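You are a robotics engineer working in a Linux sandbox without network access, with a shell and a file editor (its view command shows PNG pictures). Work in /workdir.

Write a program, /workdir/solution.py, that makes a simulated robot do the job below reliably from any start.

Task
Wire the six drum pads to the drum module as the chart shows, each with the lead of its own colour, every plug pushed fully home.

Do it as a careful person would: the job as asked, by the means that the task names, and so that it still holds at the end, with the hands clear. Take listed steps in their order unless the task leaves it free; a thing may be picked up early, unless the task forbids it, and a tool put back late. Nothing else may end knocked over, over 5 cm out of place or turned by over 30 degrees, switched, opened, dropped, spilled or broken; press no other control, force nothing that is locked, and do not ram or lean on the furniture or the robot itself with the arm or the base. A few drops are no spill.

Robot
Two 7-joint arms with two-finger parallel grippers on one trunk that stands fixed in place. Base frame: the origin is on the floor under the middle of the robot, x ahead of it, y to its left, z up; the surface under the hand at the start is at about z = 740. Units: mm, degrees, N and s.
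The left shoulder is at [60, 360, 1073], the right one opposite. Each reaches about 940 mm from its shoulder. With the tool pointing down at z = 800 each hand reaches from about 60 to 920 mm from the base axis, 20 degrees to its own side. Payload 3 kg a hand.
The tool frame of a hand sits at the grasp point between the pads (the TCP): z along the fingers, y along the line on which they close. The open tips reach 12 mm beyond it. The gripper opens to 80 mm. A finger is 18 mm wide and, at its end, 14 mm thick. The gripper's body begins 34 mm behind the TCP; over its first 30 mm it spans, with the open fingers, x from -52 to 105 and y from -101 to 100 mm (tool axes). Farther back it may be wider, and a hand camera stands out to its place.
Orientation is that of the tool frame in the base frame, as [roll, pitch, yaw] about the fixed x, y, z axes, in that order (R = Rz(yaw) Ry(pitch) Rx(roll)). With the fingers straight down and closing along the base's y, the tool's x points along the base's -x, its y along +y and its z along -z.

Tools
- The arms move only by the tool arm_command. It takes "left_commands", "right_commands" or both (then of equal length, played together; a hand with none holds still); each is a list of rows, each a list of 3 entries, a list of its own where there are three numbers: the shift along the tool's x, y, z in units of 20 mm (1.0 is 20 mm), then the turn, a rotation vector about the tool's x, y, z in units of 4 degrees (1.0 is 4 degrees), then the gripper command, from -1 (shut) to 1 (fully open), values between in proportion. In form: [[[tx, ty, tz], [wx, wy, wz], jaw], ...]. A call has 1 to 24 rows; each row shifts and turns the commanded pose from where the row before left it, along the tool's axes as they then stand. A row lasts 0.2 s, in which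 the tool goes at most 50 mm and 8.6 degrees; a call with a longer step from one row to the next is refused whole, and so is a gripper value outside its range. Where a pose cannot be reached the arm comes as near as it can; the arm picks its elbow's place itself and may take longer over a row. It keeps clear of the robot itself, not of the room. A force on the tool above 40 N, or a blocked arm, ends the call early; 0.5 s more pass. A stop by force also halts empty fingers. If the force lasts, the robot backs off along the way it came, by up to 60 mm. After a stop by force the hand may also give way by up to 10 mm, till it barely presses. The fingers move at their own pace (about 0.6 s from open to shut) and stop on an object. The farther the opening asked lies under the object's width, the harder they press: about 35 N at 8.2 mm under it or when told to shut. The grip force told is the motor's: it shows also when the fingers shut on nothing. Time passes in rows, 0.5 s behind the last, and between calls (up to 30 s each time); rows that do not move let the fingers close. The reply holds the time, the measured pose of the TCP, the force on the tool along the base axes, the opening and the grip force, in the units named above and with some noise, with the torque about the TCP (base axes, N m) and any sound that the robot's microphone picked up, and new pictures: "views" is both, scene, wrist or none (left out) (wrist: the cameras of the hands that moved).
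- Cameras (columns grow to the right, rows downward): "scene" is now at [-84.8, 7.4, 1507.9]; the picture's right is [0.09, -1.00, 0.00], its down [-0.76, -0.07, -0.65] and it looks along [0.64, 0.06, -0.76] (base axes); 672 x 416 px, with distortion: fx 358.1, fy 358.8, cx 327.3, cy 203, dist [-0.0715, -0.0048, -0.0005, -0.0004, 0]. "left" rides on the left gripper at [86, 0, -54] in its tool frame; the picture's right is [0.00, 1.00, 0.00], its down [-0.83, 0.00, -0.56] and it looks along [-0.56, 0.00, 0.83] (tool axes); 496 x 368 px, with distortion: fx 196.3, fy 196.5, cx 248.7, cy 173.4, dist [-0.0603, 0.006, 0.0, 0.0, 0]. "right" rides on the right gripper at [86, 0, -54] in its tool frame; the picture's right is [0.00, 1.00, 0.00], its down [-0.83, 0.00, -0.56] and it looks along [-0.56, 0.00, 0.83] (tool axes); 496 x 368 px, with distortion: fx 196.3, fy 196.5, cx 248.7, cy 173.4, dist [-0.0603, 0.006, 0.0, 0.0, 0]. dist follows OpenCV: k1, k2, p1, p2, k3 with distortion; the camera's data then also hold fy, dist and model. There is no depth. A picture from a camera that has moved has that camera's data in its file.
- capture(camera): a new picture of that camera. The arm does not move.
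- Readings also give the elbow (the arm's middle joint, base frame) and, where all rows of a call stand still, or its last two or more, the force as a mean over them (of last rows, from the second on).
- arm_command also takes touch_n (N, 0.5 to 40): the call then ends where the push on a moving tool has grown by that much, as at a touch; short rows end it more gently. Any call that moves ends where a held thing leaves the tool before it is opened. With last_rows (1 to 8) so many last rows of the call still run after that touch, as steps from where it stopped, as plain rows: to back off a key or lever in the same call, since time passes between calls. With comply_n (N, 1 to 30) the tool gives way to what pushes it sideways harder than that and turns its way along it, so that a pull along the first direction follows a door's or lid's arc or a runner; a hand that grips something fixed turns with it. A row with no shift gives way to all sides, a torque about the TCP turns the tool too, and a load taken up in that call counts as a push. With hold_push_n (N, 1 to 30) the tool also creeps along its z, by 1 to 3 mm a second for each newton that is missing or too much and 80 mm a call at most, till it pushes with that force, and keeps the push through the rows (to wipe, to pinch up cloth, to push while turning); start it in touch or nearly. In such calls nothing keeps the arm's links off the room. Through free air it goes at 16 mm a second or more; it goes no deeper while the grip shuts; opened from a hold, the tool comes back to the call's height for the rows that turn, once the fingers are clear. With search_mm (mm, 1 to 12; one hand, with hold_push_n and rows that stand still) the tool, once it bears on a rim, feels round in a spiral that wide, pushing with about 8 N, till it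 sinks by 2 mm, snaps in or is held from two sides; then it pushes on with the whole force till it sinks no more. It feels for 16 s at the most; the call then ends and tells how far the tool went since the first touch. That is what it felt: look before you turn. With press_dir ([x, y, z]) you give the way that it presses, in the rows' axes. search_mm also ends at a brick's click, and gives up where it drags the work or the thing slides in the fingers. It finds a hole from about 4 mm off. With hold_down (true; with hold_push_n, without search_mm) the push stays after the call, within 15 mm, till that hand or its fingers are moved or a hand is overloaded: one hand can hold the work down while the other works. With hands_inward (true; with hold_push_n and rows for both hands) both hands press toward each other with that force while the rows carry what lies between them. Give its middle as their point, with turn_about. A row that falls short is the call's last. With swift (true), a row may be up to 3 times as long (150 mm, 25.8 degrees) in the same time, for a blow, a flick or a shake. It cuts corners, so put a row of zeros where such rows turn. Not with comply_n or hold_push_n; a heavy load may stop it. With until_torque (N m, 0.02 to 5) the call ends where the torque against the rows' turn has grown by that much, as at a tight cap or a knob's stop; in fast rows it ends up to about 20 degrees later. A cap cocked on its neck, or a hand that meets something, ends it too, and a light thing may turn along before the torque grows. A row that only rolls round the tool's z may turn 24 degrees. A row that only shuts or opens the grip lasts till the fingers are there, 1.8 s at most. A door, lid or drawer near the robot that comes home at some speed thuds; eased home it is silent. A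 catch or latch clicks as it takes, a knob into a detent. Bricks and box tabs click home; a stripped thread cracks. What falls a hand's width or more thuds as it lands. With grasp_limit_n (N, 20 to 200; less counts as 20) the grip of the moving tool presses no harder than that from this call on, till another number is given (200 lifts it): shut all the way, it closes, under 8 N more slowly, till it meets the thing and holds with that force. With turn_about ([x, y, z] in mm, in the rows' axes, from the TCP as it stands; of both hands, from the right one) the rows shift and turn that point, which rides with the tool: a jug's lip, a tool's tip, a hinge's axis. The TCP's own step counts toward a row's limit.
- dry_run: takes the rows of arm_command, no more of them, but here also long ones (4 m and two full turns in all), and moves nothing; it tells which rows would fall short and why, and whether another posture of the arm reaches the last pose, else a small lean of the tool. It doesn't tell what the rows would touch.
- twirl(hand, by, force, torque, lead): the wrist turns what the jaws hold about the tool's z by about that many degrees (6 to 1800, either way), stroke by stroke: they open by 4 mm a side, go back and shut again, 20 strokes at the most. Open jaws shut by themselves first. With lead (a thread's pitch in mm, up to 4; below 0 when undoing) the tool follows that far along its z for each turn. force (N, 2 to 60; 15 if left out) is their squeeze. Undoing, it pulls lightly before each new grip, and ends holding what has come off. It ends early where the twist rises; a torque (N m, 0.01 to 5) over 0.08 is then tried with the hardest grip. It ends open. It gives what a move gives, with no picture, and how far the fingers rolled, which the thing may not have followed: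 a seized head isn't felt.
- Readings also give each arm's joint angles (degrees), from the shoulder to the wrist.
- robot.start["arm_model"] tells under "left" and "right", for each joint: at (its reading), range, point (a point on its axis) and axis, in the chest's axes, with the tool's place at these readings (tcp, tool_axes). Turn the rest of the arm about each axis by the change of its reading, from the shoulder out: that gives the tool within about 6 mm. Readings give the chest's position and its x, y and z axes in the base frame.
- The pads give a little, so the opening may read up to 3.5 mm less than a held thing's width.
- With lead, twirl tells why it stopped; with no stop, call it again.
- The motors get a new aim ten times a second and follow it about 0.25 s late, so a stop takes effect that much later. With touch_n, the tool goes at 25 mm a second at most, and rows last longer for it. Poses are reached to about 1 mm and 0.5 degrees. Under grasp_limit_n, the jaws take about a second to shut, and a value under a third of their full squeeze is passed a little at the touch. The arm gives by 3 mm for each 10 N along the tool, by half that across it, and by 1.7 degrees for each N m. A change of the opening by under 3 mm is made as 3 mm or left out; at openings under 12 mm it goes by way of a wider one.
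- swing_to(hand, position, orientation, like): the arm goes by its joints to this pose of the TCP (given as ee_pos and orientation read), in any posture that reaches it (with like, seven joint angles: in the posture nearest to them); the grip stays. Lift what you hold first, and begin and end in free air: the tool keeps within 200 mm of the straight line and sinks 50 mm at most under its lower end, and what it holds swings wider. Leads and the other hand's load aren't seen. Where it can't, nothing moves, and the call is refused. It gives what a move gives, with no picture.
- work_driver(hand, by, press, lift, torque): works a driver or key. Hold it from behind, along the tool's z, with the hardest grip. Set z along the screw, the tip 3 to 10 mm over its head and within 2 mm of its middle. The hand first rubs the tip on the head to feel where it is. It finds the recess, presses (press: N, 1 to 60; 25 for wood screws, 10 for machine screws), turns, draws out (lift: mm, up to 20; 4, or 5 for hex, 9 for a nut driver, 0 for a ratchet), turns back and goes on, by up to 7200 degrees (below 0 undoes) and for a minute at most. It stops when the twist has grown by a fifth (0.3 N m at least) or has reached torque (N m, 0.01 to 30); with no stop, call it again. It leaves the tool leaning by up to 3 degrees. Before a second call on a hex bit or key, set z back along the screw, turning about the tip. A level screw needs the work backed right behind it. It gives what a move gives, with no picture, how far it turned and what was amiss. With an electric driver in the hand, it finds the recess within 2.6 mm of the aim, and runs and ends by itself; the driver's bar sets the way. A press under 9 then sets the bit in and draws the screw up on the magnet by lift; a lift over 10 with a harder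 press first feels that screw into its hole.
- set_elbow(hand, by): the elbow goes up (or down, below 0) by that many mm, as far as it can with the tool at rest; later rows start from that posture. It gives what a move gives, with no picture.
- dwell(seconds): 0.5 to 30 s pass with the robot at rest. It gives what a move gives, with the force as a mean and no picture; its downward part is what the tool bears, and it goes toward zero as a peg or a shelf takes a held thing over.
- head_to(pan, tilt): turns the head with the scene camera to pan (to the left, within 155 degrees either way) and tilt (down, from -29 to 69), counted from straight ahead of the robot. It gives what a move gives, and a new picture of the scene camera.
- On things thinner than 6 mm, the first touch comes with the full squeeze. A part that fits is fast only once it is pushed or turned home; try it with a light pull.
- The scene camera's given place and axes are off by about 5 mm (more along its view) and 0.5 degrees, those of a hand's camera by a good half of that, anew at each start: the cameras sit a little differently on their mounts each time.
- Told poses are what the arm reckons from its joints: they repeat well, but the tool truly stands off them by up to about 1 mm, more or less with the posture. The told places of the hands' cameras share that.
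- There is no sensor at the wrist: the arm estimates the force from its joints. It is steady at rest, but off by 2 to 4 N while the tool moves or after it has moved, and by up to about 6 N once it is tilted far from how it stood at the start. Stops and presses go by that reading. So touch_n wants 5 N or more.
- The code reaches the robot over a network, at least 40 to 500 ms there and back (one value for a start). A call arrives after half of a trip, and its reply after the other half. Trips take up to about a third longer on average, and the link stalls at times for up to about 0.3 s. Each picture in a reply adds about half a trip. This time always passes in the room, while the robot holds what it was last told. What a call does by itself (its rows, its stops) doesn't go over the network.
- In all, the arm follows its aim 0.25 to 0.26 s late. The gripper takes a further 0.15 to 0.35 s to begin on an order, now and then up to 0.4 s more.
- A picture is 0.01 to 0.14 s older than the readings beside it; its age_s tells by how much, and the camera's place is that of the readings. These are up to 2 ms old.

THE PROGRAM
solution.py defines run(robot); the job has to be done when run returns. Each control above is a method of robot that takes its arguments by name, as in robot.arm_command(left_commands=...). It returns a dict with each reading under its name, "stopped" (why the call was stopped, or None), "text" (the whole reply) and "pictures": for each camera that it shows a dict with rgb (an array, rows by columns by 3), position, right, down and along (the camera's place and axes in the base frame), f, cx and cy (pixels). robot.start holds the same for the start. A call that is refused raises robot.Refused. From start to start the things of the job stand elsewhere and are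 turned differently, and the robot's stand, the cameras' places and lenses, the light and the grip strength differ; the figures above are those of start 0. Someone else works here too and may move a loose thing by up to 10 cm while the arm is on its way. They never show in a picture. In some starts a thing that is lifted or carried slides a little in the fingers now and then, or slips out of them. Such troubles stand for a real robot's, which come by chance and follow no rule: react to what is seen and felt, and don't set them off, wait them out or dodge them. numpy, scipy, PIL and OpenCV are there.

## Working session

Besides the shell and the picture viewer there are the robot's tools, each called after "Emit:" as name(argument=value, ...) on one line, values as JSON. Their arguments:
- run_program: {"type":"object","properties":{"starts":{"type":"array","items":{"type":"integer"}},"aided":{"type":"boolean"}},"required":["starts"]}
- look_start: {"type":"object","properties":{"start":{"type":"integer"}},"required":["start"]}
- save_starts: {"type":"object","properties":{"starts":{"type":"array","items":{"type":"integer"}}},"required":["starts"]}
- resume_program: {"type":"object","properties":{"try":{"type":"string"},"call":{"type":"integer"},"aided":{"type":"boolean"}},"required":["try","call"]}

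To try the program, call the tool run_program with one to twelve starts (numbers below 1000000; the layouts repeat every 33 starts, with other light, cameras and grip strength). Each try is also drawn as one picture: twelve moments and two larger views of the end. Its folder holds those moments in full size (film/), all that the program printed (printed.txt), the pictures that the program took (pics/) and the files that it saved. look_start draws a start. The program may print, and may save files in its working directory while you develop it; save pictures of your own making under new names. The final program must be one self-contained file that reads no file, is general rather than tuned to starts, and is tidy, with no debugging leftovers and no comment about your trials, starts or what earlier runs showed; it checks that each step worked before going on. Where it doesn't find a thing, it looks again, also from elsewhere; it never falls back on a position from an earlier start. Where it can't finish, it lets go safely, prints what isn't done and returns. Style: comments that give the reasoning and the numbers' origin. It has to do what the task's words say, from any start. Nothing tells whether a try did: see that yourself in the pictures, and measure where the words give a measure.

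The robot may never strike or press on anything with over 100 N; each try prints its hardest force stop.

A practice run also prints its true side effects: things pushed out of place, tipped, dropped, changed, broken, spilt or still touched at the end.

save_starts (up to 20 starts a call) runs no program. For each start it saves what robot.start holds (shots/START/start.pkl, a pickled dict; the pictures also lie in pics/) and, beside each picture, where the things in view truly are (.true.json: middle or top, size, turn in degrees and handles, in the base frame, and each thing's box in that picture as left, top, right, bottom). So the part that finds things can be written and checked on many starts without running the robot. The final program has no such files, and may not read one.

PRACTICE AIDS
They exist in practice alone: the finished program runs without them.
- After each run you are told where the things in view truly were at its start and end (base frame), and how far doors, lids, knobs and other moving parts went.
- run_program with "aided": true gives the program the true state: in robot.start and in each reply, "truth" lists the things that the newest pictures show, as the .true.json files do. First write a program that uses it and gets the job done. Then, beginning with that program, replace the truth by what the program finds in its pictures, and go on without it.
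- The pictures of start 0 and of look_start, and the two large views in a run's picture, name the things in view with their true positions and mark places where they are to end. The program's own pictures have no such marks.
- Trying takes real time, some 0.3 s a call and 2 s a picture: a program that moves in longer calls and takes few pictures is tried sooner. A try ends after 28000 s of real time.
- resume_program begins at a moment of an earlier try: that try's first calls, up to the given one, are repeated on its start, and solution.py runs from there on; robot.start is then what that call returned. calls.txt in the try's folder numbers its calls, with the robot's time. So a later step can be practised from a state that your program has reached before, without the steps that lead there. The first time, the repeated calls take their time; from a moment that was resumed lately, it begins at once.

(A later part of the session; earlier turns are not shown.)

```bash
cd /workdir && grep -h -B3 "passed its limit" runs/012_start0/log.txt runs/012_start12/log.txt | cut -c1-130; grep -E "close|spot|SETB|touch" runs/012_start12/log.txt | head -64 | cut -c1-110
```

```text
   86 c55 close [  66.3 -104.7] 49 0.88 ends turned -83.0 lean 8.0 tips 9.3 0.0 0.0 cost 6.0
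   86 c55 spot [165. -40.   7.] 44.91834820013272 cost 4.0
   95 c59 touch False early -0.5 [-2.1, -0.7, 5.6]
   96 c60 STOPPED stopped in row 1 (right hand): the force on the tool passed its limit at 40 N (the readings are from after the s
--
  732 c417 close [133.8  90.6] -132 0.93 ends turned 90.0 lean 8.0 tips 9.3 0.0 0.0 cost 5.5
  732 c417 spot [175. 145.   7.] -104.93179571654754 cost 2.8
  740 c420 touch True early -1.4 [-1.6, -1.2, 0.0]
  741 c422 STOPPED stopped in row 1 (left hand): the force on the tool passed its limit at 40 N (the readings are from after the s
--
  878 c498 green 170.0 attempt 6 [(array([119., 116.]), -91, 0.81, np.float64(0.5)), (array([186., 103.]), -121, 0.78, np.float64(
  883 c500 close [119.  115.2] -92 0.87 sides turned 0.0 lean 4.0 tips 0.6 -4.0 0.0 cost 0.6
  891 c505 touch False early -1.9 [-1.0, -0.8, 4.0]
  892 c506 STOPPED stopped in row 1 (left hand): the force on the tool passed its limit at 40 N (the readings are from after the s
--
  610 c269 close [77.1 41.4] -76 0.87 ends turned 90.0 lean 8.0 tips 9.3 0.0 0.0 cost 5.4
  610 c269 spot [150. 125.   7.] -45.04220395434565 cost 4.7
  618 c272 touch False early -2.1 [-2.7, 1.5, 3.7]
  620 c273 STOPPED stopped in row 1 (left hand): the force on the tool passed its limit at 40 N (the readings are from after the s
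--
 1430 c633 green -18.0 attempt 0 [(array([208.,  60.]), -108, 0.86, np.float64(0.3))]
 1437 c635 close [208.3  59.5] -108 0.89 sides turned 0.0 lean 4.0 tips 0.6 -4.0 0.0 cost 0.3
 1448 c640 touch False early -2.5 [-1.0, 1.0, 3.7]
 1449 c641 STOPPED stopped in row 1 (left hand): the force on the tool passed its limit at 40 N (the readings are from after the s
   82 c40 close [ 23.  -97.4] 76 0.79 ends turned -83.0 lean 16.0 tips 8.0 0.0 0.0 cost 6.3
   82 c40 spot [115. -10.   7.] 89.90392299028433 cost 4.4
   94 c45 touch True early -0.8 [0.3, -0.1, 2.1]
  117 c56 close [ 92.8 -16.1] 80 0.74 ends turned -83.0 lean 8.0 tips 9.3 0.0 0.0 cost 5.9
  117 c56 spot [ 200. -105.    7.] 74.90392299028433 cost 4.2
  127 c60 touch False early -1.3 [0.9, -0.7, 5.3]
  146 c70 close [160.1 -92. ] 88 0.79 ends turned 97.0 lean 8.0 tips 9.3 0.0 0.0 cost 6.4
  146 c70 spot [ 135. -100.    7.] 89.90392299028433 cost 2.0
  163 c76 touch True early -0.7 [1.6, -0.4, 2.4]
  190 c88 close [ 136.  -101.3] 96 0.81 ends turned -83.0 lean 8.0 tips 9.3 0.0 0.0 cost 5.9
  190 c88 spot [ 115. -100.    7.] 89.90392299028433 cost 1.9
  201 c93 touch True early -1.1 [1.2, -0.2, 2.5]
  221 c104 close [ 118.1 -101.4] 94 0.59 ends turned -83.0 lean 8.0 tips 9.3 0.0 -3.0 cost 6.8
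  221 c104 spot [115. -50.   7.] 89.90392299028433 cost 2.6
  230 c107 touch True early -0.7 [0.5, -1.5, 1.1]
  252 c119 SETBACK blue lead: the blue plug is no longer there
  262 c123 SETBACK blue lead: the blue plug is no longer there
  274 c127 close [132.5 -59.2] 111 0.54 ends turned -97.0 lean 8.0 tips 9.3 0.0 0.0 cost 8.9
  274 c127 spot [145. -20.   7.] 104.90392299028433 cost 3.2
  288 c132 touch True early -1.1 [-0.3, -0.1, 1.3]
  307 c143 close [149. -25.] 111 0.52 ends turned -104.0 lean 8.0 tips 9.3 0.0 0.0 cost 7.4
  307 c143 spot [180. -20.   7.] 104.90392299028433 cost 1.9
  318 c147 touch True early -0.9 [1.5, -0.7, 0.4]
  342 c158 close [144.5 -23. ] 70 0.73 ends turned 76.0 lean 16.0 tips 8.0 0.0 -3.0 cost 10.5
  342 c158 spot [135. -30.   7.] 29.903922990284336 cost 1.9
  352 c162 touch True early -1.1 [2.1, -0.8, 1.8]
  356 c165 SETBACK blue lead: the fingers closed to 24 mm, which is not the barrel
  370 c170 close [169.2 -19.1] 109 0.65 ends turned -83.0 lean 16.0 tips 8.0 0.0 3.0 cost 11.6
  370 c170 spot [215.  25.   7.] 104.90392299028433 cost 2.8
  384 c175 touch False early -1.9 [0.7, -0.2, 3.9]
  410 c186 close [181.6  13.4] 80 0.7 ends turned -104.0 lean 8.0 tips 9.3 0.0 -3.0 cost 11.3
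  410 c186 spot [145.  -5.   7.] 74.90392299028433 cost 1.9
  427 c192 touch True early 0.1 [1.0, -0.3, 2.7]
  431 c195 SETBACK blue lead: the fingers closed to 24 mm, which is not the barrel
  442 c201 close [181.8  10.5] 82 0.7 ends turned 83.0 lean 16.0 tips 8.0 0.0 -3.0 cost 13.7
  442 c201 spot [145.  -5.   7.] 74.90392299028433 cost 1.9
  459 c207 touch False early -3.5 [2.0, -1.4, 2.5]
  487 c218 close [153.7  -6. ] 85 0.51 ends turned 76.0 lean 8.0 tips 9.3 0.0 -3.0 cost 14.7
  487 c218 spot [130. -20.   7.] 104.90392299028433 cost 2.4
  496 c221 touch True early 0.9 [2.3, -0.3, -0.1]
  500 c224 SETBACK blue lead: the fingers closed to 24 mm, which is not the barrel
  516 c229 close [156.6  -7. ] 91 0.5 ends turned -111.0 lean 8.0 tips 9.3 0.0 -3.0 cost 19.8
  516 c229 spot [125. -15.   7.] 89.90392299028433 cost 1.6
  531 c234 touch False early -3.2 [1.3, 0.5, 0.9]
  535 c236 SETBACK blue lead: the fingers closed to 24 mm, which is not the barrel
  546 c241 close [154.2  -9.9] 117 0.51 sides turned 0.0 lean 4.0 tips 0.6 -7.0 2.5 cost 8.9
  557 c246 touch True early -1.3 [1.4, 0.2, 0.6]
  566 c249 SETBACK blue lead: the fingers closed to 19 mm, which is not the barrel
  581 c256 close [34.9 62. ] -85 0.88 ends turned 90.0 lean 8.0 tips 9.3 0.0 0.0 cost 5.4
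  581 c256 spot [115.  15.   7.] -90.04220395434565 cost 4.6
  590 c259 touch False early -1.9 [-0.3, -0.5, 3.2]
  610 c269 close [77.1 41.4] -76 0.87 ends turned 90.0 lean 8.0 tips 9.3 0.0 0.0 cost 5.4
  610 c269 spot [150. 125.   7.] -45.04220395434565 cost 4.7
  618 c272 touch False early -2.1 [-2.7, 1.5, 3.7]
  620 c273 SETBACK red lead: the fingers closed to 46 mm, which is not the barrel
  631 c279 close [115.3  17.8] -96 0.89 sides turned 0.0 lean 4.0 tips 0.6 -4.0 0.0 cost 0.4
  639 c282 touch False early -2.5 [-0.6, -0.9, 2.7]
  671 c297 close [ 97.  143.9] -94 0.87 ends turned 90.0 lean 8.0 tips 9.3 0.0 0.0 cost 5.4
  671 c297 spot [135. 135.   7.] -105.04220395434565 cost 2.7
  680 c300 touch False early -2.1 [-0.4, 0.0, 1.7]
  701 c310 close [134.5 135.2] -106 0.89 sides turned 0.0 lean 4.0 tips 4.8 -4.0 0.0 cost 3.9
  709 c313 touch False early -0.0 [-0.4, -0.2, 1.5]
  733 c324 SETBACK red lead: the plug did not snap home
  751 c333 close [114.6  37.9] -58 0.84 sides turned 0.0 lean 4.0 tips 0.6 -4.0 0.0 cost 0.9
```

```bash
cd /workdir && grep -E "left" runs/012_start0/calls.log | grep -E "\[-?1[78][0-9.]+, -(19|20)\." | sed -E 's/arm_command \{\} left [0-9]+ //; s/\] \[-?1[78][^]]*\] \[[^]]*\]/]/' | cut -c1-110 | awk 'NR%2==0'; sed -n '413,421p' runs/012_start0/calls.log | cut -c1-190
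```

```text
34 [504.5, 215.8, 960.1] 80.0 [15.3, 5.6, 0.7, 126.4, 5.6, 67.7, 12.7] 50.0 None None
208 [505.2, 235.7, 960.2] 45.8 [17.2, 4.7, -3.3, 127.5, 5.4, 67.4, 10.8] 366.5 None None
244 [504.6, 236.9, 962.7] 22.9 [23.4, 4.4, -9.7, 127.6, 5.7, 67.7, 10.3] 430.2 None None
282 [504.3, 235.8, 961.2] 23.2 [45.5, 5.4, -32.1, 127.5, 8.1, 67.9, 8.9] 492.0 None None
320 [504.2, 236.5, 961.1] 22.9 [48.9, 5.4, -35.5, 127.7, 8.0, 67.6, 8.5] 562.2 None None
357 [504.9, 235.3, 961.4] 22.9 [72.8, 9.0, -60.0, 127.3, 12.8, 68.5, 5.1] 627.9 None None
428 [505.0, 236.5, 961.0] 45.8 [82.3, 13.3, -70.3, 127.1, 17.1, 69.6, 1.4] 752.2 None None
457 [505.5, 235.8, 960.8] 46.1 [114.1, -34.9, -95.0, 126.2, -27.5, 73.4, 37.4] 804.2 None None
483 [504.7, 235.2, 960.6] 24.1 [114.3, -36.1, -94.6, 126.0, -28.9, 74.3, 38.2] 855.5 None None
521 [504.1, 234.5, 961.4] 22.9 [113.6, -44.7, -91.8, 125.3, -35.9, 78.5, 44.0] 930.7 None None
563 [504.2, 235.1, 961.4] 23.2 [114.1, -60.4, -87.5, 123.8, -47.3, 87.8, 52.9] 1002.8 None None
602 [504.5, 234.4, 961.4] 45.8 [113.7, -51.8, -90.0, 124.5, -41.0, 82.4, 48.0] 1065.8 None None
637 [504.7, 235.5, 960.5] 45.8 [113.9, -53.3, -89.7, 124.3, -42.5, 83.6, 48.8] 1123.0 None None
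682 [504.6, 235.0, 961.0] 23.2 [113.9, -53.8, -89.5, 124.3, -42.7, 83.7, 49.5] 1199.4 None None
715 [504.7, 235.0, 960.0] 24.1 [127.0, -12.4, -111.5, 127.5, -6.2, 67.5, 20.3] 1251.5 None None
413 arm_command {} right 15 [420.1, -519.0, 1049.7] [179.9, 0.2, 180.0] [0.4, -0.3, -0.4] 23.2 [29.6, -39.7, -49.3, 146.4, -32.0, 65.5, 2.1] 726.4 None None
414 arm_command {} left 8 [503.5, 234.9, 961.2] [179.9, -20.1, 180.0] [-1.5, -1.4, -0.8] 23.2 [69.0, 7.9, -55.9, 127.5, 11.5, 68.3, 6.1] 728.8 None None
415 capture {'camera': 'left'}
416 arm_command {} left 8 [512.0, 153.1, 844.6] [179.8, 0.0, 139.4] [-1.1, 0.2, 1.2] 23.2 [65.8, 19.8, -38.5, 137.1, 24.9, 29.4, -33.5] 732.4 None None
417 capture {'camera': 'left'}
418 arm_command {} left 3 [484.6, 178.3, 830.3] [-179.8, 8.2, 138.3] [0.2, -2.2, 0.3] 46.1 [58.0, 15.4, -29.2, 146.9, 39.1, 14.8, -49.1] 734.7 None None
419 arm_command {} left 4 [484.0, 177.4, 782.0] [-179.8, 8.1, 138.4] [-0.2, 0.0, -0.4] 46.1 [48.2, 23.7, -17.0, 143.0, 53.0, 10.2, -60.6] 736.0 None None
420 arm_command {'touch_n': 6} left 13 [484.6, 176.5, 762.4] [179.9, 7.7, 138.3] [-1.6, -1.2, 0.0] 46.4 [46.4, 27.3, -14.3, 140.9, 57.5, 8.8, -64.4] 739.5 stopped in row 13 (left hand): the 
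421 arm_command {} left 1 [484.5, 176.5, 762.4] [179.9, 7.7, 138.3] [-1.6, -1.2, -0.4] 46.4 [46.4, 27.3, -14.3, 140.9, 57.5, 8.8, -64.4] 740.3 None None
```

```bash
cd /workdir && ls && cat build.sh mk.sh && wc -l src/* && cat src/a_head.py src/e_arm.py
```

```text
build.sh
cal11.pkl
cam.py
dev.py
ex1.py
ex2.py
ex3.py
ex4.py
ex5.py
ex6.py
exA.py
jt.py
lib0.py
mk.sh
pics
rack0.py
racks.pkl
runs
sh.py
sheet.py
shots
solution.py
src
start0
t1.py
t2.py
t3.py
t4.py
t5.py
t6.py
t7.py
t8.py
t8b.py
t8c.py
t9.py
v
#!/bin/bash
cd /workdir; if [ "$1" = final ]; then cat src/[a-g]_*.py > solution.py; else cat src/[a-g]_*.py src/z_dev.py > solution.py; fi
python -c "import ast;ast.parse(open('solution.py').read())" && wc -l solution.py
#!/bin/bash
# experiment: library + given run()
cd /workdir; cat src/[a-g]_*.py $1 src/z_dev.py | python -c "
import sys
s=sys.stdin.read().replace(\"model = robot.start['arm_model'][side]\",\"model = robot.start.get('arm_model',{side:{'point':[[60,360*self.sign,0]],'range':[[-209,119]]*7}})[side]\")
open('solution.py','w').write(s)"
  109 src/a_head.py
  106 src/b_scene.py
   63 src/c_rings.py
  138 src/d_plugs.py
  112 src/e_arm.py
   94 src/f_grips.py
  291 src/g_job.py
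   25 src/z_dev.py
  938 total
"""Wires six drum pads to the drum module, each with the lead of its own colour.

The head camera finds the row of pads and reads the chart. Each hand camera is then
calibrated on the socket rings. Plug by plug, a hand looks, takes the barrel from
above, checks how it sits in the fingers and feels it into its socket till it snaps.
Units are mm, degrees, N and s, in the base frame unless said otherwise.
"""
import cv2
import numpy as np
from scipy import ndimage
from scipy.optimize import least_squares, linear_sum_assignment
from scipy.spatial.transform import Rotation

# Sizes of the equipment, measured in close pictures and by touch.
TABLE = 740.0                   # as the task gives it; each hand refines it by touch
SOCKET_HEIGHT = 36.0            # socket axes above the table
RIM_HEIGHT, RIM_BACK = 72.0, 50.0   # a pad's coloured rim: above the table, behind the face
# Places along the front face, from the module's middle, positive to the left.
PAD_PLACES = (390.0, 280.0, 170.0, -170.0, -280.0, -390.0)
INPUT_PLACES = (90.0, 54.0, 18.0, -18.0, -54.0, -90.0)      # inputs 1 to 6
SOCKET_PLACES = PAD_PLACES + INPUT_PLACES
# A plug along its axis, from the barrel's middle: pin to +44, barrel +-16, boot to -26.
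TIP, SHOULDER, BOOT_END = 44.0, 16.0, -26.0
BARREL_R, PIN_R, CABLE_R = 7.0, 3.2, 2.3
COLOURS = ('red', 'white', 'green', 'yellow', 'blue', 'orange')
UP = np.array([0.0, 0.0, 1.0])


def unit(angle):
    """Level unit vector with this heading."""
    return np.array([np.cos(np.radians(angle)), np.sin(np.radians(angle)), 0.0])


def wrap(angle):
    return (angle + 180.0) % 360.0 - 180.0


def turn(axis, angle):
    return Rotation.from_euler(axis, angle, degrees=True).as_matrix()


class View:
    """One picture with its camera model. mount is the camera's error on its holder:
    a shift and a rotation vector, both in the camera's axes."""

    def __init__(self, picture, mount=None):
        self.rgb = picture['rgb']
        self.told_place = np.array(picture['position'], float)
        u, _, vt = np.linalg.svd(np.array([picture[k] for k in ('right', 'down', 'along')], float).T)
        self.told_axes = u @ vt
        self.focal = np.array([picture['f'], picture.get('fy', picture['f'])], float)
        self.middle = np.array([picture['cx'], picture['cy']], float)
        self.dist = np.array(picture.get('dist', np.zeros(5)), float)
        self.set_mount(np.zeros(6) if mount is None else mount)

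    def set_mount(self, mount):
        self.place = self.told_place + self.told_axes @ mount[:3]
        self.axes = self.told_axes @ Rotation.from_rotvec(mount[3:], degrees=True).as_matrix()

    def project(self, points):
        q = (np.asarray(points, float) - self.place) @ self.axes
        depth = np.maximum(q[..., 2], 1e-3)
        x, y = q[..., 0] / depth, q[..., 1] / depth
        # The lens polynomial folds back far outside the picture, so its radius is capped.
        r2 = np.minimum(x * x + y * y, 3.5)
        k1, k2, p1, p2, k3 = self.dist
        gain = 1 + r2 * (k1 + r2 * (k2 + r2 * k3))
        bent = np.stack([x * gain + 2 * p1 * x * y + p2 * (r2 + 2 * x * x),
                         y * gain + p1 * (r2 + 2 * y * y) + 2 * p2 * x * y], -1)
        return bent * self.focal + self.middle

    def inside(self, pixels, margin=2):
        rows, columns = self.rgb.shape[:2]
        u, v = pixels[..., 0], pixels[..., 1]
        return (u >= margin) & (u <= columns - 1 - margin) & (v >= margin) & (v <= rows - 1 - margin)

    def sample(self, points, image=None):
        """Colours at a 2-d array of points, and which of them lie in the picture."""
        pixels = np.clip(self.project(points), -1e4, 1e4).astype(np.float32)
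        image = self.rgb if image is None else image
        values = cv2.remap(image, pixels[..., 0], pixels[..., 1], cv2.INTER_LINEAR,
                           borderMode=cv2.BORDER_REPLICATE)
        return values.astype(np.float32), self.inside(pixels)


def lattice(origin, across, down, columns, rows):
    return (np.asarray(origin, float) + np.arange(columns)[None, :, None] * np.asarray(across, float)
            + np.arange(rows)[:, None, None] * np.asarray(down, float))


class Rack:
    """The row of pads and the module. Its origin is on the table under the middle of the
    common front face; 'inward' is the way a plug goes in."""

    def __init__(self, x, y, z, yaw):
        self.origin, self.yaw = np.array([x, y, z], float), float(yaw)
        self.inward, self.left = unit(yaw), unit(yaw + 90)

    def point(self, before, along, height):
        """The point so far before the face, along it and above the table."""
        before, along, height = (np.asarray(a, float)[..., None] for a in (before, along, height))
        return self.origin - before * self.inward + along * self.left + height * UP

    def local(self, points):
        d = np.asarray(points, float) - self.origin
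        return -d @ self.inward, d @ self.left, d[..., 2]

    def socket(self, place):
        return self.point(0.0, place, SOCKET_HEIGHT)


# ---------------------------------------------------------------- arms

class Setback(Exception):
    """A step didn't work out. The hand is freed and the plug is looked for anew."""


def tool_axes(yaw, lean):
    """Fingers down, closing across the heading yaw and leant so that they point ahead along
    it. The camera then sits behind the fingers and looks ahead."""
    return turn('z', yaw) @ turn('y', -lean) @ np.diag([-1.0, 1.0, -1.0])


class Arm:
    """One arm, with what it has learnt about its own camera and about the rack. Each arm
    keeps its own rack, as each reckons its place about a millimetre wrong in its own way."""

    def __init__(self, robot, side):
        self.robot, self.side, self.sign = robot, side, 1 if side == 'left' else -1
        model = robot.start['arm_model'][side]
        self.shoulder, self.wrist_range = np.array(model['point'][0]), model['range'][6]
        self.opening, self.yaw = 80.0, 0.0
        self.rack, self.mount, self.sightings, self.touches = None, np.zeros(6), [], []
        self.read(robot.start)

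    def read(self, reply):
        self.reply = reply
        self.place = np.array(reply[self.side + '_ee_pos'], float)
        self.axes = Rotation.from_euler('xyz', reply[self.side + '_orientation'], degrees=True).as_matrix()
        self.gap = reply[self.side + '_finger_gap']
        # The yaw is kept unwrapped, so that the wrist always unwinds the way it came.
        self.yaw += wrap(np.degrees(np.arctan2(-self.axes[0, 1], self.axes[1, 1])) - self.yaw)
        self.lean = np.degrees(np.arctan2(self.axes[:, 2] @ unit(self.yaw), -self.axes[2, 2]))

    def heard(self, sound):
        return sound in str(self.reply.get('heard', ''))

    def wrist_yaw(self, yaw, place):
        """The winding of this yaw that the last joint can reach at place, or None. With the
        fingers down, that joint reads the yaw less the arm's own bearing."""
        bearing = np.degrees(np.arctan2(place[1] - self.shoulder[1], place[0] - self.shoulder[0]))
        low, high = self.wrist_range
        for wound in sorted(wrap(yaw) + np.array([-360, 0, 360]), key=abs):
            if low + 12 < self.sign * (wound - bearing) < high - 12:
                return float(wound)
        return None

    def reaches(self, place):
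        """With the fingers down near the table, the arm ends about 805 mm from its shoulder."""
        return 200 < np.linalg.norm((place - self.shoulder)[:2]) < 790

    def row(self, shift=(0, 0, 0), rotation=(0, 0, 0)):
        return [[float(s) / 20 for s in shift], [float(r) / 4 for r in rotation], self.opening / 40 - 1]

    def send(self, rows, **options):
        """Plays the rows; returns why they were stopped, or None."""
        for first in range(0, len(rows), 24):
            self.read(self.robot.arm_command(**{self.side + '_commands': rows[first:first + 24]}, **options))
            if self.reply['stopped']:
                break
        return self.reply['stopped']

    def move(self, place, yaw=None, lean=None, pace=45.0):
        """Goes straight to a pose in free air, by pace mm a row."""
        yaw, lean = self.yaw if yaw is None else yaw, self.lean if lean is None else lean
        way = np.asarray(place, float) - self.place
        count = int(max(np.linalg.norm(way) / pace, np.hypot(yaw - self.yaw, lean - self.lean) / 7.5)) + 1
        rows, axes = [], self.axes
        for part in np.arange(1, count + 1) / count:
            ahead = tool_axes(self.yaw + part * (yaw - self.yaw), self.lean + part * (lean - self.lean))
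            rows.append(self.row(axes.T @ way / count, Rotation.from_matrix(axes.T @ ahead).as_rotvec(degrees=True)))
            axes = ahead
        self.yaw = yaw if abs(yaw - self.yaw) < 170 else (yaw + self.yaw) / 2
        stopped = self.send(rows + [self.row()])
        if stopped:
            raise Setback(f'the arm was stopped: {stopped}')
        if np.linalg.norm(self.place - place) > 10 or abs(self.yaw - yaw) > 8:
            raise Setback('the arm fell short')

    def settle(self, place, yaw, lean, pace=45.0):
        """A move, repeated while more than the arm's own scatter is left over."""
        for _ in range(3):
            self.move(place, yaw, lean, pace)
            if np.linalg.norm(self.place - place) < 0.6 and max(abs(self.yaw - yaw), abs(self.lean - lean)) < 0.6:
                return

    def slide(self, way, steps, **options):
        """Steps along a direction from the pose last ordered, as is needed in contact."""
        return self.send([self.row(self.axes.T @ way * step) for step in steps], **options)

    def lower(self, distance):
        """Goes down till something is touched, the last 9 mm at 5 mm/s. True at a touch."""
        fast = max(distance - 9, 0)
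        count, slow = int(np.ceil(fast / 4)), int(np.ceil(distance - fast))
        steps = [fast / max(count, 1)] * count + [(distance - fast) / slow] * slow
        return bool(self.slide(-UP, steps, touch_n=6))

    def rise(self, height, pace=30.0):
        """Straight up to this height over the table, unless already there."""
        lift = TABLE + height - self.place[2]
        if lift > 2:
            count = int(lift / pace) + 1
            if self.slide(UP, [lift / count] * count):
                raise Setback(f'the lift was stopped: {self.reply["stopped"]}')

    def jaws(self, opening):
        self.opening = opening
        self.send([self.row()])

    def look(self):
        return View(self.robot.capture(camera=self.side)['pictures'][self.side], self.mount)
```

```bash
cd /workdir && cat src/f_grips.py src/g_job.py src/z_dev.py
```

```text
# ---------------------------------------------------------------- ways to take a plug

FINGER_END, FINGER_HALF_WIDTH, FINGER_THICKNESS = 12.6, 9.0, 15.0
# The hand's underside in its own axes, as strips of (x from, x to, half of y, z). The task
# gives its outline; the steps in it were found by touch.
UNDERSIDE = np.array([(x, y, z)
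                      for x0, x1, half, z in ((-14, 14, 101, -34), (-28, 65, 101, -39), (-52, -28, 101, -44), (65, 105, 50, -34))
                      for x in np.linspace(x0, x1, 5) for y in np.linspace(-half, half, 21)])


def finger_points(opening, margin=0.0):
    """Points over both fingers' ends, in the tool's axes."""
    x, y = np.meshgrid(np.linspace(-FINGER_HALF_WIDTH - margin, FINGER_HALF_WIDTH + margin, 11),
                       opening / 2 + np.linspace(-margin, FINGER_THICKNESS + margin, 10))
    return np.vstack([np.stack([x.ravel(), side * y.ravel(), np.full(x.size, FINGER_END)], 1) for side in (1, -1)])


def tips_below(lean):
    """How far the fingers' lowest edge lies under the TCP."""
    return FINGER_END * np.cos(np.radians(lean)) + FINGER_HALF_WIDTH * abs(np.sin(np.radians(lean)))


class Grip:
    """A pose of the hand at a plug. 'sides' takes the barrel between the pads, as it has to be
    for plugging in. 'ends' takes it by its two end faces, above pin and boot, with the hand
    turned by 90 degrees: that fits close to the rack and over cables, but only serves to lay
    the plug elsewhere. tips is the fingers' height over the table."""

    def __init__(self, kind, plug, turned, lean, opening, tips, along=0.0, across=0.0):
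        self.kind, self.plug, self.turned, self.lean, self.opening, self.tips = kind, plug, turned, lean, opening, tips
        self.along, self.across = along, across
        self.yaw = plug.heading + turned
        self.axes = tool_axes(self.yaw, lean)
        # The fingers' middle line goes through the chosen point of the plug's axis.
        depth = (tips + tips_below(lean) - BARREL_R) / np.cos(np.radians(lean))
        self.place = plug.point(along, across) - depth * self.axes[:, 2]

    def at(self, plug):
        """The same grip on a plug that lies elsewhere."""
        return Grip(self.kind, plug, self.turned, self.lean, self.opening, self.tips, self.along, self.across)

    @property
    def plugs_in(self):
        return self.kind == 'sides' and self.turned == 0

    def clears(self, rack, seated, margin=4.0):
        """Whether hand and fingers keep off the rack and the plugs in it."""
        points = self.place + np.vstack([UNDERSIDE, finger_points(self.opening)]) @ self.axes.T
        before, along, height = rack.local(points)
        # The boxes are 60 mm high; a pad's head, 45 mm in radius, reaches 76 mm.
        tops = np.where((before < margin) & (np.abs(along) < PAD_PLACES[0] + 60), 60.0, -10.0)
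        to_pad = np.hypot(before[:, None] + RIM_BACK, along[:, None] - PAD_PLACES).min(axis=1)
        tops[to_pad < 45 + margin] = 76.0
        for place in seated:
            over = (before < SHOULDER - BOOT_END + margin) & (np.abs(along - place) < BARREL_R + margin)
            tops[over] = np.maximum(tops[over], SOCKET_HEIGHT + BARREL_R)
        return bool((height > tops + 2).all())

    def obstacles(self, top, others):
        """Shares of the fingers' ends that would come down on another plug and on a cable."""
        ends = self.place + finger_points(self.opening, 1.0) @ self.axes.T
        on_plug = sum((other.height_at(ends, 1.0) > self.tips for other in others), np.zeros(len(ends)))
        ends[:, 2] = top.table + CABLE_R
        on_cable = top.read(top.cable, ends) * (self.plug.height_at(ends, 3.0) == 0)
        return on_plug.mean(), on_cable.mean()


LEAN = 4.0          # lifts the hand's front over the pads, yet keeps the finger ends nearly level
DEEP, SHALLOW = 0.6, 4.8        # finger ends just off the table, or just over a cable


def side_grip(plug, tips=DEEP, along=-4.0, turned=0.0, across=0.0):
    """4 mm behind the barrel's middle, the fingers stay 11 mm off the rack with the plug home."""
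    return Grip('sides', plug, turned, LEAN, 24.0, tips, along, across)


def grips_for(plug):
    """All grips worth trying, each with a cost for its own drawbacks."""
    for turned in (0.0, 180.0):
        for tips in (DEEP, SHALLOW):
            for along in (-4.0, -7.0, 0.0):
                for across in (0.0, -2.5, 2.5):
                    yield (7 * (turned != 0) + 3 * (tips != DEEP) + 0.15 * abs(along + 4) + 0.2 * abs(across),
                           side_grip(plug, tips, along, turned, across))
    for turned in (90.0, -90.0):
        for askew in (0, -7, 7, -14, 14, -21, 21, -28, 28):
            for lean in (8.0, 16.0):
                for across in (0.0, -3.0, 3.0):
                    # The finger ends rest on pin and boot, 3.6 mm above their axis.
                    tips = BARREL_R + (FINGER_END + 3.6) * np.cos(np.radians(lean)) - tips_below(lean)
                    yield (5 + (askew / 10) ** 2 + lean / 20 + 0.3 * abs(across),
                           Grip('ends', plug, turned + askew, lean, 46.0, tips, 0.0, across))


# ---------------------------------------------------------------- the job

TRAVEL = 105.0      # TCP height over the table at which the fingers pass over the pads
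CARRY = 75.0        # likewise for a held plug over the plugs and cables already in
TABLE_DEPTH = 300.0     # from the rack's face to the table's front edge


class Job:
    def __init__(self, robot):
        self.robot = robot
        self.arms = [Arm(robot, 'left'), Arm(robot, 'right')]
        self.busy = None        # the arm that is over the table
        self.rack = None
        self.wanted = {}        # socket place: colour
        self.seated = set()

    # ---- getting to know the place

    def park(self, arm):
        """Out to the arm's own side, clear of the other arm and of the head camera's view."""
        arm.rise(TRAVEL)
        arm.move((420, arm.sign * 520, TABLE + 310), 0, 0)

    def use(self, arm):
        if self.busy not in (None, arm):
            self.park(self.busy)
        self.busy = arm
        return arm

    def read_scene(self):
        """Finds rack, pads and chart. Two pictures from different angles have to agree."""
        for arm in self.arms:
            self.park(arm)
        readings = []
        for pan, tilt in ((0, 46), (8, 38), (-8, 40), (20, 48), (-20, 48), (0, 30), (0, 58), (35, 42), (-35, 42)):
            view = View(self.robot.head_to(pan=pan, tilt=tilt)['pictures']['scene'])
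            pads = find_pads(view)
            inputs = pads and read_chart(view, pads[0])
            if inputs:
                wanted = dict(zip(SOCKET_PLACES, pads[1] + inputs))
                if wanted in readings:
                    self.rack, self.wanted = pads[0], wanted
                    return
                readings.append(wanted)
        raise Setback('the pads and the chart could not be made out')

    def view_from(self, arm, before, along, height, yaw, lean):
        arm.rise(TRAVEL)
        arm.move(arm.rack.point(before, along, height), arm.rack.yaw + yaw, lean)
        return arm.look()

    def calibrate(self, arm):
        """Fits the rack and the arm's camera mount to the socket rings."""
        arm.rack, arm.sightings, s = self.rack, [], arm.sign
        for number, pose in enumerate(((75, s * 130, 130, 0, 12), (45, s * 260, 100, 0, 12), (55, s * 70, 100, -s * 40, 12),
                                       (45, s * 30, 100, s * 35, 12), (115, s * 130, 220, 0, -20))):
            view = self.view_from(arm, *pose)
            rings = find_rings(view, arm.rack, 8 if arm.sightings else 25)
            if len(rings) >= 3:
                arm.sightings.append((view, rings))
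                arm.rack, arm.mount, miss = fit_rack(arm.sightings, arm.rack, arm.mount)
        if len(arm.sightings) < 4 or miss > 0.8:
            arm.rack = None
            raise Setback('the sockets could not be made out')
        say(arm.side, 'rack', arm.rack.origin, arm.rack.yaw, arm.mount, miss)

    # ---- finding plugs

    def loose_plugs(self, top, rack):
        """The plugs on the table. Those in their sockets show at the table's level too."""
        barrels = [top.index(rack.point(SHOULDER, place, SOCKET_HEIGHT)) for place in self.seated]
        return [plug for plug in top.plugs()
                if rack.local(plug.middle)[0] < TABLE_DEPTH + 5
                and all(np.linalg.norm(top.index(plug.middle) - barrel) > 14 for barrel in barrels)]

    def survey(self, arm, along):
        """The table from 300 mm above, some 650 mm of it."""
        view = self.view_from(arm, 115, along, 220, 0, -20)
        top = TopView(view, arm.rack, arm.rack.point(160, along, 0), 170, 360)
        return top, self.loose_plugs(top, arm.rack)

    def find(self, arm, colour):
        """A survey that shows a loose plug of this colour well."""
        count = sum(name == colour and place not in self.seated for place, name in self.wanted.items())
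        for along in (150, 330, 0, -120):
            top, plugs = self.survey(arm, arm.sign * along)
            own = [plug for plug in plugs if plug.colour == colour][:count]
            if own:
                return top, plugs, own
        raise Setback(f'no loose {colour} plug is in sight')

    def look_closely(self, arm, grip):
        """The plug again, from 160 mm above and nearly straight down."""
        plug = grip.plug
        place = plug.middle + 35 * unit(grip.yaw)
        place[2] = TABLE + TRAVEL
        arm.rise(TRAVEL)
        arm.move(place, arm.wrist_yaw(grip.yaw, grip.place), 0)
        top = TopView(arm.look(), arm.rack, plug.middle, 100, 100)
        plugs = self.loose_plugs(top, arm.rack)
        for seen in plugs:
            if seen.colour == plug.colour and np.linalg.norm(seen.middle - plug.middle) < 15:
                return top, plugs, seen
        raise Setback(f'the {plug.colour} plug is no longer there')

    # ---- choosing

    def best_grip(self, arm, top, plugs, plug, failures):
        """The cheapest grip that fits, with its cost; kinds that failed before cost more."""
        others = [other for other in plugs if other is not plug and np.linalg.norm(other.middle - plug.middle) < 110]
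        best = (np.inf, None)
        for cost, grip in grips_for(plug):
            cost += 3 * failures.count((grip.kind, grip.tips == DEEP)) + 0.003 * abs(wrap(grip.yaw))
            if cost > best[0] or arm.wrist_yaw(grip.yaw, grip.place) is None or not arm.reaches(grip.place):
                continue
            on_plug, on_cable = grip.obstacles(top, others)
            cost += 150 * on_plug + (on_cable * (100 if grip.tips < SHALLOW else 5) if grip.kind == 'sides' else 0)
            if cost < best[0] and grip.clears(arm.rack, self.seated):
                best = (cost, grip)
        return best

    def free_spot(self, arm, top, plugs, grip, socket):
        """Where to lay a held plug so that its sides can be taken: clear of the rack and of
        other leads, not far off, and towards its socket."""
        rack, plug = arm.rack, grip.plug
        rows, columns = np.mgrid[:top.cable.shape[0], :top.cable.shape[1]]
        points = top.corner + np.stack([rows, columns, 0 * rows], -1)
        before, along, _ = rack.local(points)
        clutter = np.maximum(top.cable * (plug.height_at(points, 3.0) == 0), ~top.seen)
        for other in plugs:
            if np.linalg.norm(other.middle - plug.middle) > 15:
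                clutter = clutter + 3 * (other.height_at(points, 2.0) > 0)
        errand = (np.linalg.norm(points - plug.middle, axis=-1) + 0.4 * np.linalg.norm(points - rack.socket(socket), axis=-1))
        errand = errand / 60 + 100 * ((before < 60) | (before > TABLE_DEPTH - 55))
        down, across = np.mgrid[-50:51, -50:51]
        spots = []
        for heading in rack.yaw + np.arange(-105, 106, 15):
            u, v = (down * unit(heading + t)[0] + across * unit(heading + t)[1] for t in (0, 90))
            # Under the barrel nothing may lie; under the fingers and the pin it is a nuisance.
            room = 3.0 * ((np.abs(u) < 20) & (np.abs(v) < 11)) + ((np.abs(u + 4) < 15) & (np.abs(v) < 32)) \
                + 0.5 * ((u > -32) & (u < 48) & (np.abs(v) < 7))
            costs = (errand + cv2.filter2D(np.float32(clutter), -1, np.float32(room / 100))
                     + abs(wrap(heading - plug.heading)) / 60)[::5, ::5]
            spots += [(costs[r, c], heading, points[5 * r, 5 * c])
                      for r, c in zip(*np.unravel_index(np.argsort(costs, axis=None)[:400], costs.shape))]
        for cost, heading, middle in sorted(spots, key=lambda spot: spot[0]):
            there = Plug(plug.colour, middle, heading)
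            # The lead's spring may shift the plug a little once it is let go, hence 12 mm.
            if all(arm.reaches(g.place) and arm.wrist_yaw(g.yaw, g.place) is not None and g.clears(rack, self.seated, 12.0)
                   for g in (side_grip(there), grip.at(there))):
                say('spot', np.round(rack.local(middle)), heading, 'cost %.1f' % cost)
                return grip.at(there)
        raise Setback('there is no room to lay the plug down')

    # ---- handling

    def take(self, arm, grip):
        """Comes down on the plug, feeling for the table or the plug, and grips. Returns the
        barrel's middle in the tool's axes."""
        yaw = arm.wrist_yaw(grip.yaw, grip.place)
        arm.opening = grip.opening
        arm.move([*grip.place[:2], TABLE + TRAVEL - 15], yaw, grip.lean)
        arm.settle(grip.place + 18 * UP, yaw, grip.lean, pace=20)
        feel = grip.kind == 'ends' or grip.tips == DEEP
        touched = arm.lower(arm.place[2] - grip.place[2] + (3.5 if feel else 0))
        early = arm.place[2] - grip.place[2]
        say('touch', touched, 'early %.1f' % early, arm.reply[arm.side + '_wrist_force'])
        table = arm.rack.origin[2]
        if touched:
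            if grip.tips + early > (6.0 if grip.kind == 'sides' else grip.tips + 3):
                raise Setback('the fingers came down on something')
            if grip.tips == DEEP and abs(early + DEEP) < 2.2:
                table += early + DEEP
                arm.touches.append(table)
            arm.slide(UP, [DEEP if grip.kind == 'sides' else 0.3])
        if grip.across:
            arm.slide(grip.plug.point(0) - grip.plug.point(0, grip.across), [1.0 if grip.kind == 'sides' else 0.0])
        arm.jaws(0.0 if grip.kind == 'sides' else 24.0)
        say('gap', arm.gap)
        # The pads give by about a millimetre.
        low, high = (12.0, 14.3) if grip.kind == 'sides' else (28.0, 36.0)
        if not low < arm.gap < high:
            raise Setback(f'the fingers closed to {arm.gap:.0f} mm, which is not the barrel')
        middle = arm.axes.T @ (np.array([*grip.plug.middle[:2], table + BARREL_R]) - arm.place)
        middle[1] = 0.0
        return middle

    def lay_down(self, arm, grip, there):
        rest, gap = arm.place[2], arm.gap
        arm.rise(55, pace=10)
        yaw = arm.wrist_yaw(there.yaw, there.place)
        arm.move([*there.place[:2], arm.place[2]], yaw, there.lean, pace=15)
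        if arm.gap < gap - 3:
            raise Setback('the plug slipped out')
        arm.lower(arm.place[2] - rest - 0.3)
        arm.jaws(grip.opening)
        arm.rise(TRAVEL)

    def plug_in(self, arm, middle, place):
        rack = arm.rack
        yaw, axes = rack.yaw, tool_axes(rack.yaw, LEAN)
        arm.look()
        table = np.median(arm.touches + [rack.origin[2]])
        home = rack.point(SHOULDER, place, SOCKET_HEIGHT) - axes @ middle + (table - rack.origin[2]) * UP
        ready = home - (TIP - SHOULDER + 8) * rack.inward
        arm.rise(CARRY, pace=12)
        arm.move([*(ready - 10 * rack.inward)[:2], arm.place[2]], yaw, LEAN, pace=25)
        if arm.gap < 11:
            raise Setback('the plug slipped out')
        arm.settle(ready, yaw, LEAN, pace=10)
        arm.look()
        # A plug snaps home at about 14 N and slides in the fingers at about 26 N.
        arm.send([arm.row()] * 4, hold_push_n=18, search_mm=5, press_dir=(arm.axes.T @ rack.inward).tolist())
        off = arm.place - home
        say('pushed', arm.reply.get('heard'), 'off', off, arm.reply['stopped'], 'gap', arm.gap)
        if not arm.heard('snap'):
            arm.look()
            arm.slide(-rack.inward, [5] * 8)
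            raise Setback('the plug did not snap home')
        self.seated.add(place)
        arm.jaws(23.0)
        arm.rise(TRAVEL, pace=15)

    def free_hand(self, arm):
        """After a setback: lays down what is held, opens, and goes up."""
        if arm.opening < 24.5 and 3 < arm.gap and arm.opening + 3 < arm.gap:
            if arm.place[2] > TABLE + 28:
                before, along, _ = arm.rack.local(arm.place)
                arm.rise(CARRY, pace=12)
                arm.move(arm.rack.point(max(before, 125), along, CARRY), pace=20)
                arm.lower(CARRY - tips_below(arm.lean) - DEEP)
            arm.jaws(arm.gap + 10)
        arm.rise(TRAVEL)

    def seat(self, place):
        """Gets a plug of the right colour into the socket at place."""
        colour = self.wanted[place]
        pad = next(p for p in PAD_PLACES if self.wanted[p] == colour)
        failures = []
        for attempt in range(8):
            arm = self.use(self.arms[pad < 0])
            grip = None
            try:
                if arm.rack is None:
                    self.calibrate(arm)
                wide, all_plugs, own = self.find(arm, colour)
                choices = [self.best_grip(arm, wide, all_plugs, plug, failures) for plug in own]
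                # The plug nearer the rack goes first, and to the pad: that leaves no twist in the lead.
                cost, grip = min(choices, key=lambda c: c[0] + (arm.rack.local(c[1].plug.middle)[0] / 6 if c[1] else 0))
                say(colour, place, 'attempt', attempt, [(np.round(arm.rack.local(p.middle)[:2]), round(p.heading), round(p.score, 2), round(c[0], 1)) for p, c in zip(own, choices)])
                if grip is None:
                    raise Setback(f'the {colour} plug lies out of reach')
                top, plugs, plug = self.look_closely(arm, grip)
                cost, grip = self.best_grip(arm, top, plugs, plug, failures)
                if grip is None:
                    raise Setback(f'the {colour} plug lies out of reach')
                say('close', np.round(arm.rack.local(plug.middle)[:2], 1), round(plug.heading), round(plug.score, 2), grip.kind, 'turned', grip.turned, 'lean', grip.lean, 'tips %.1f' % grip.tips, grip.along, grip.across, 'cost %.1f' % cost)
                there = None if grip.plugs_in else self.free_spot(arm, wide, all_plugs, grip, place)
                middle = self.take(arm, grip)
                if there:
                    self.lay_down(arm, grip, there)
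                else:
                    self.plug_in(arm, middle, place)
                    return
            except Setback as setback:
                say(f'SETBACK {colour} lead: {setback}')
                if grip:
                    failures.append((grip.kind, grip.tips == DEEP))
                self.free_hand(arm)

    def do(self):
        self.read_scene()
        nearest = {}
        for arm in self.arms[::-1]:
            self.calibrate(self.use(arm))
            for plug in self.survey(arm, arm.sign * 130)[1]:
                nearest[plug.colour] = min(nearest.get(plug.colour, np.inf), arm.rack.local(plug.middle)[0])
        # Leads close to the rack go first: plugs in the sockets would later hang over them.
        for colour in sorted(COLOURS, key=lambda name: nearest.get(name, np.inf)):
            for place in SOCKET_PLACES:
                if self.wanted[place] == colour:
                    self.seat(place)
        for arm in self.arms:
            self.park(arm)
        say('DONE', len(self.seated))


def run(robot):
    Job(robot).do()


# ---- development only
import traceback as _tb
np.set_printoptions(precision=1, suppress=True, linewidth=200)
_state = {'t': 0.0, 'n': 0, 'pic': 0}
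def say(*a):
    with open('log.txt', 'a') as f: print('%5.0f c%d' % (_state['t'], _state['n']), *a, file=f)
class _Spy:
    def __init__(s, r): s._r = r; s.start = r.start; s.Refused = r.Refused
    def __getattr__(s, name):
        f = getattr(s._r, name)
        def g(**k):
            rep = f(**k); _state['n'] += 1; _state['t'] = rep.get('time', _state['t'])
            if rep.get('heard') and 'snap' not in str(rep['heard']): say('HEARD', rep['heard'])
            if rep.get('stopped') and 'touch_n' not in k: say('STOPPED', rep['stopped'])
            with open('calls.log', 'a') as fl:
                h = 'left' if 'left_commands' in k else 'right'
                print(_state['n'], name, {a: b for a, b in k.items() if 'commands' not in a}, *([h, len(k[h + '_commands'])] + [rep.get(h + x) for x in ('_ee_pos', '_orientation', '_wrist_force', '_finger_gap', '_joint angles')] + [rep.get('time'), rep.get('stopped'), rep.get('heard')] if name == 'arm_command' else []), file=fl)
            return rep
        return g
_run = run
def run(robot):
    try: _run(_Spy(robot))
    except Exception: say('CRASH', _tb.format_exc()); print('CRASH')
```

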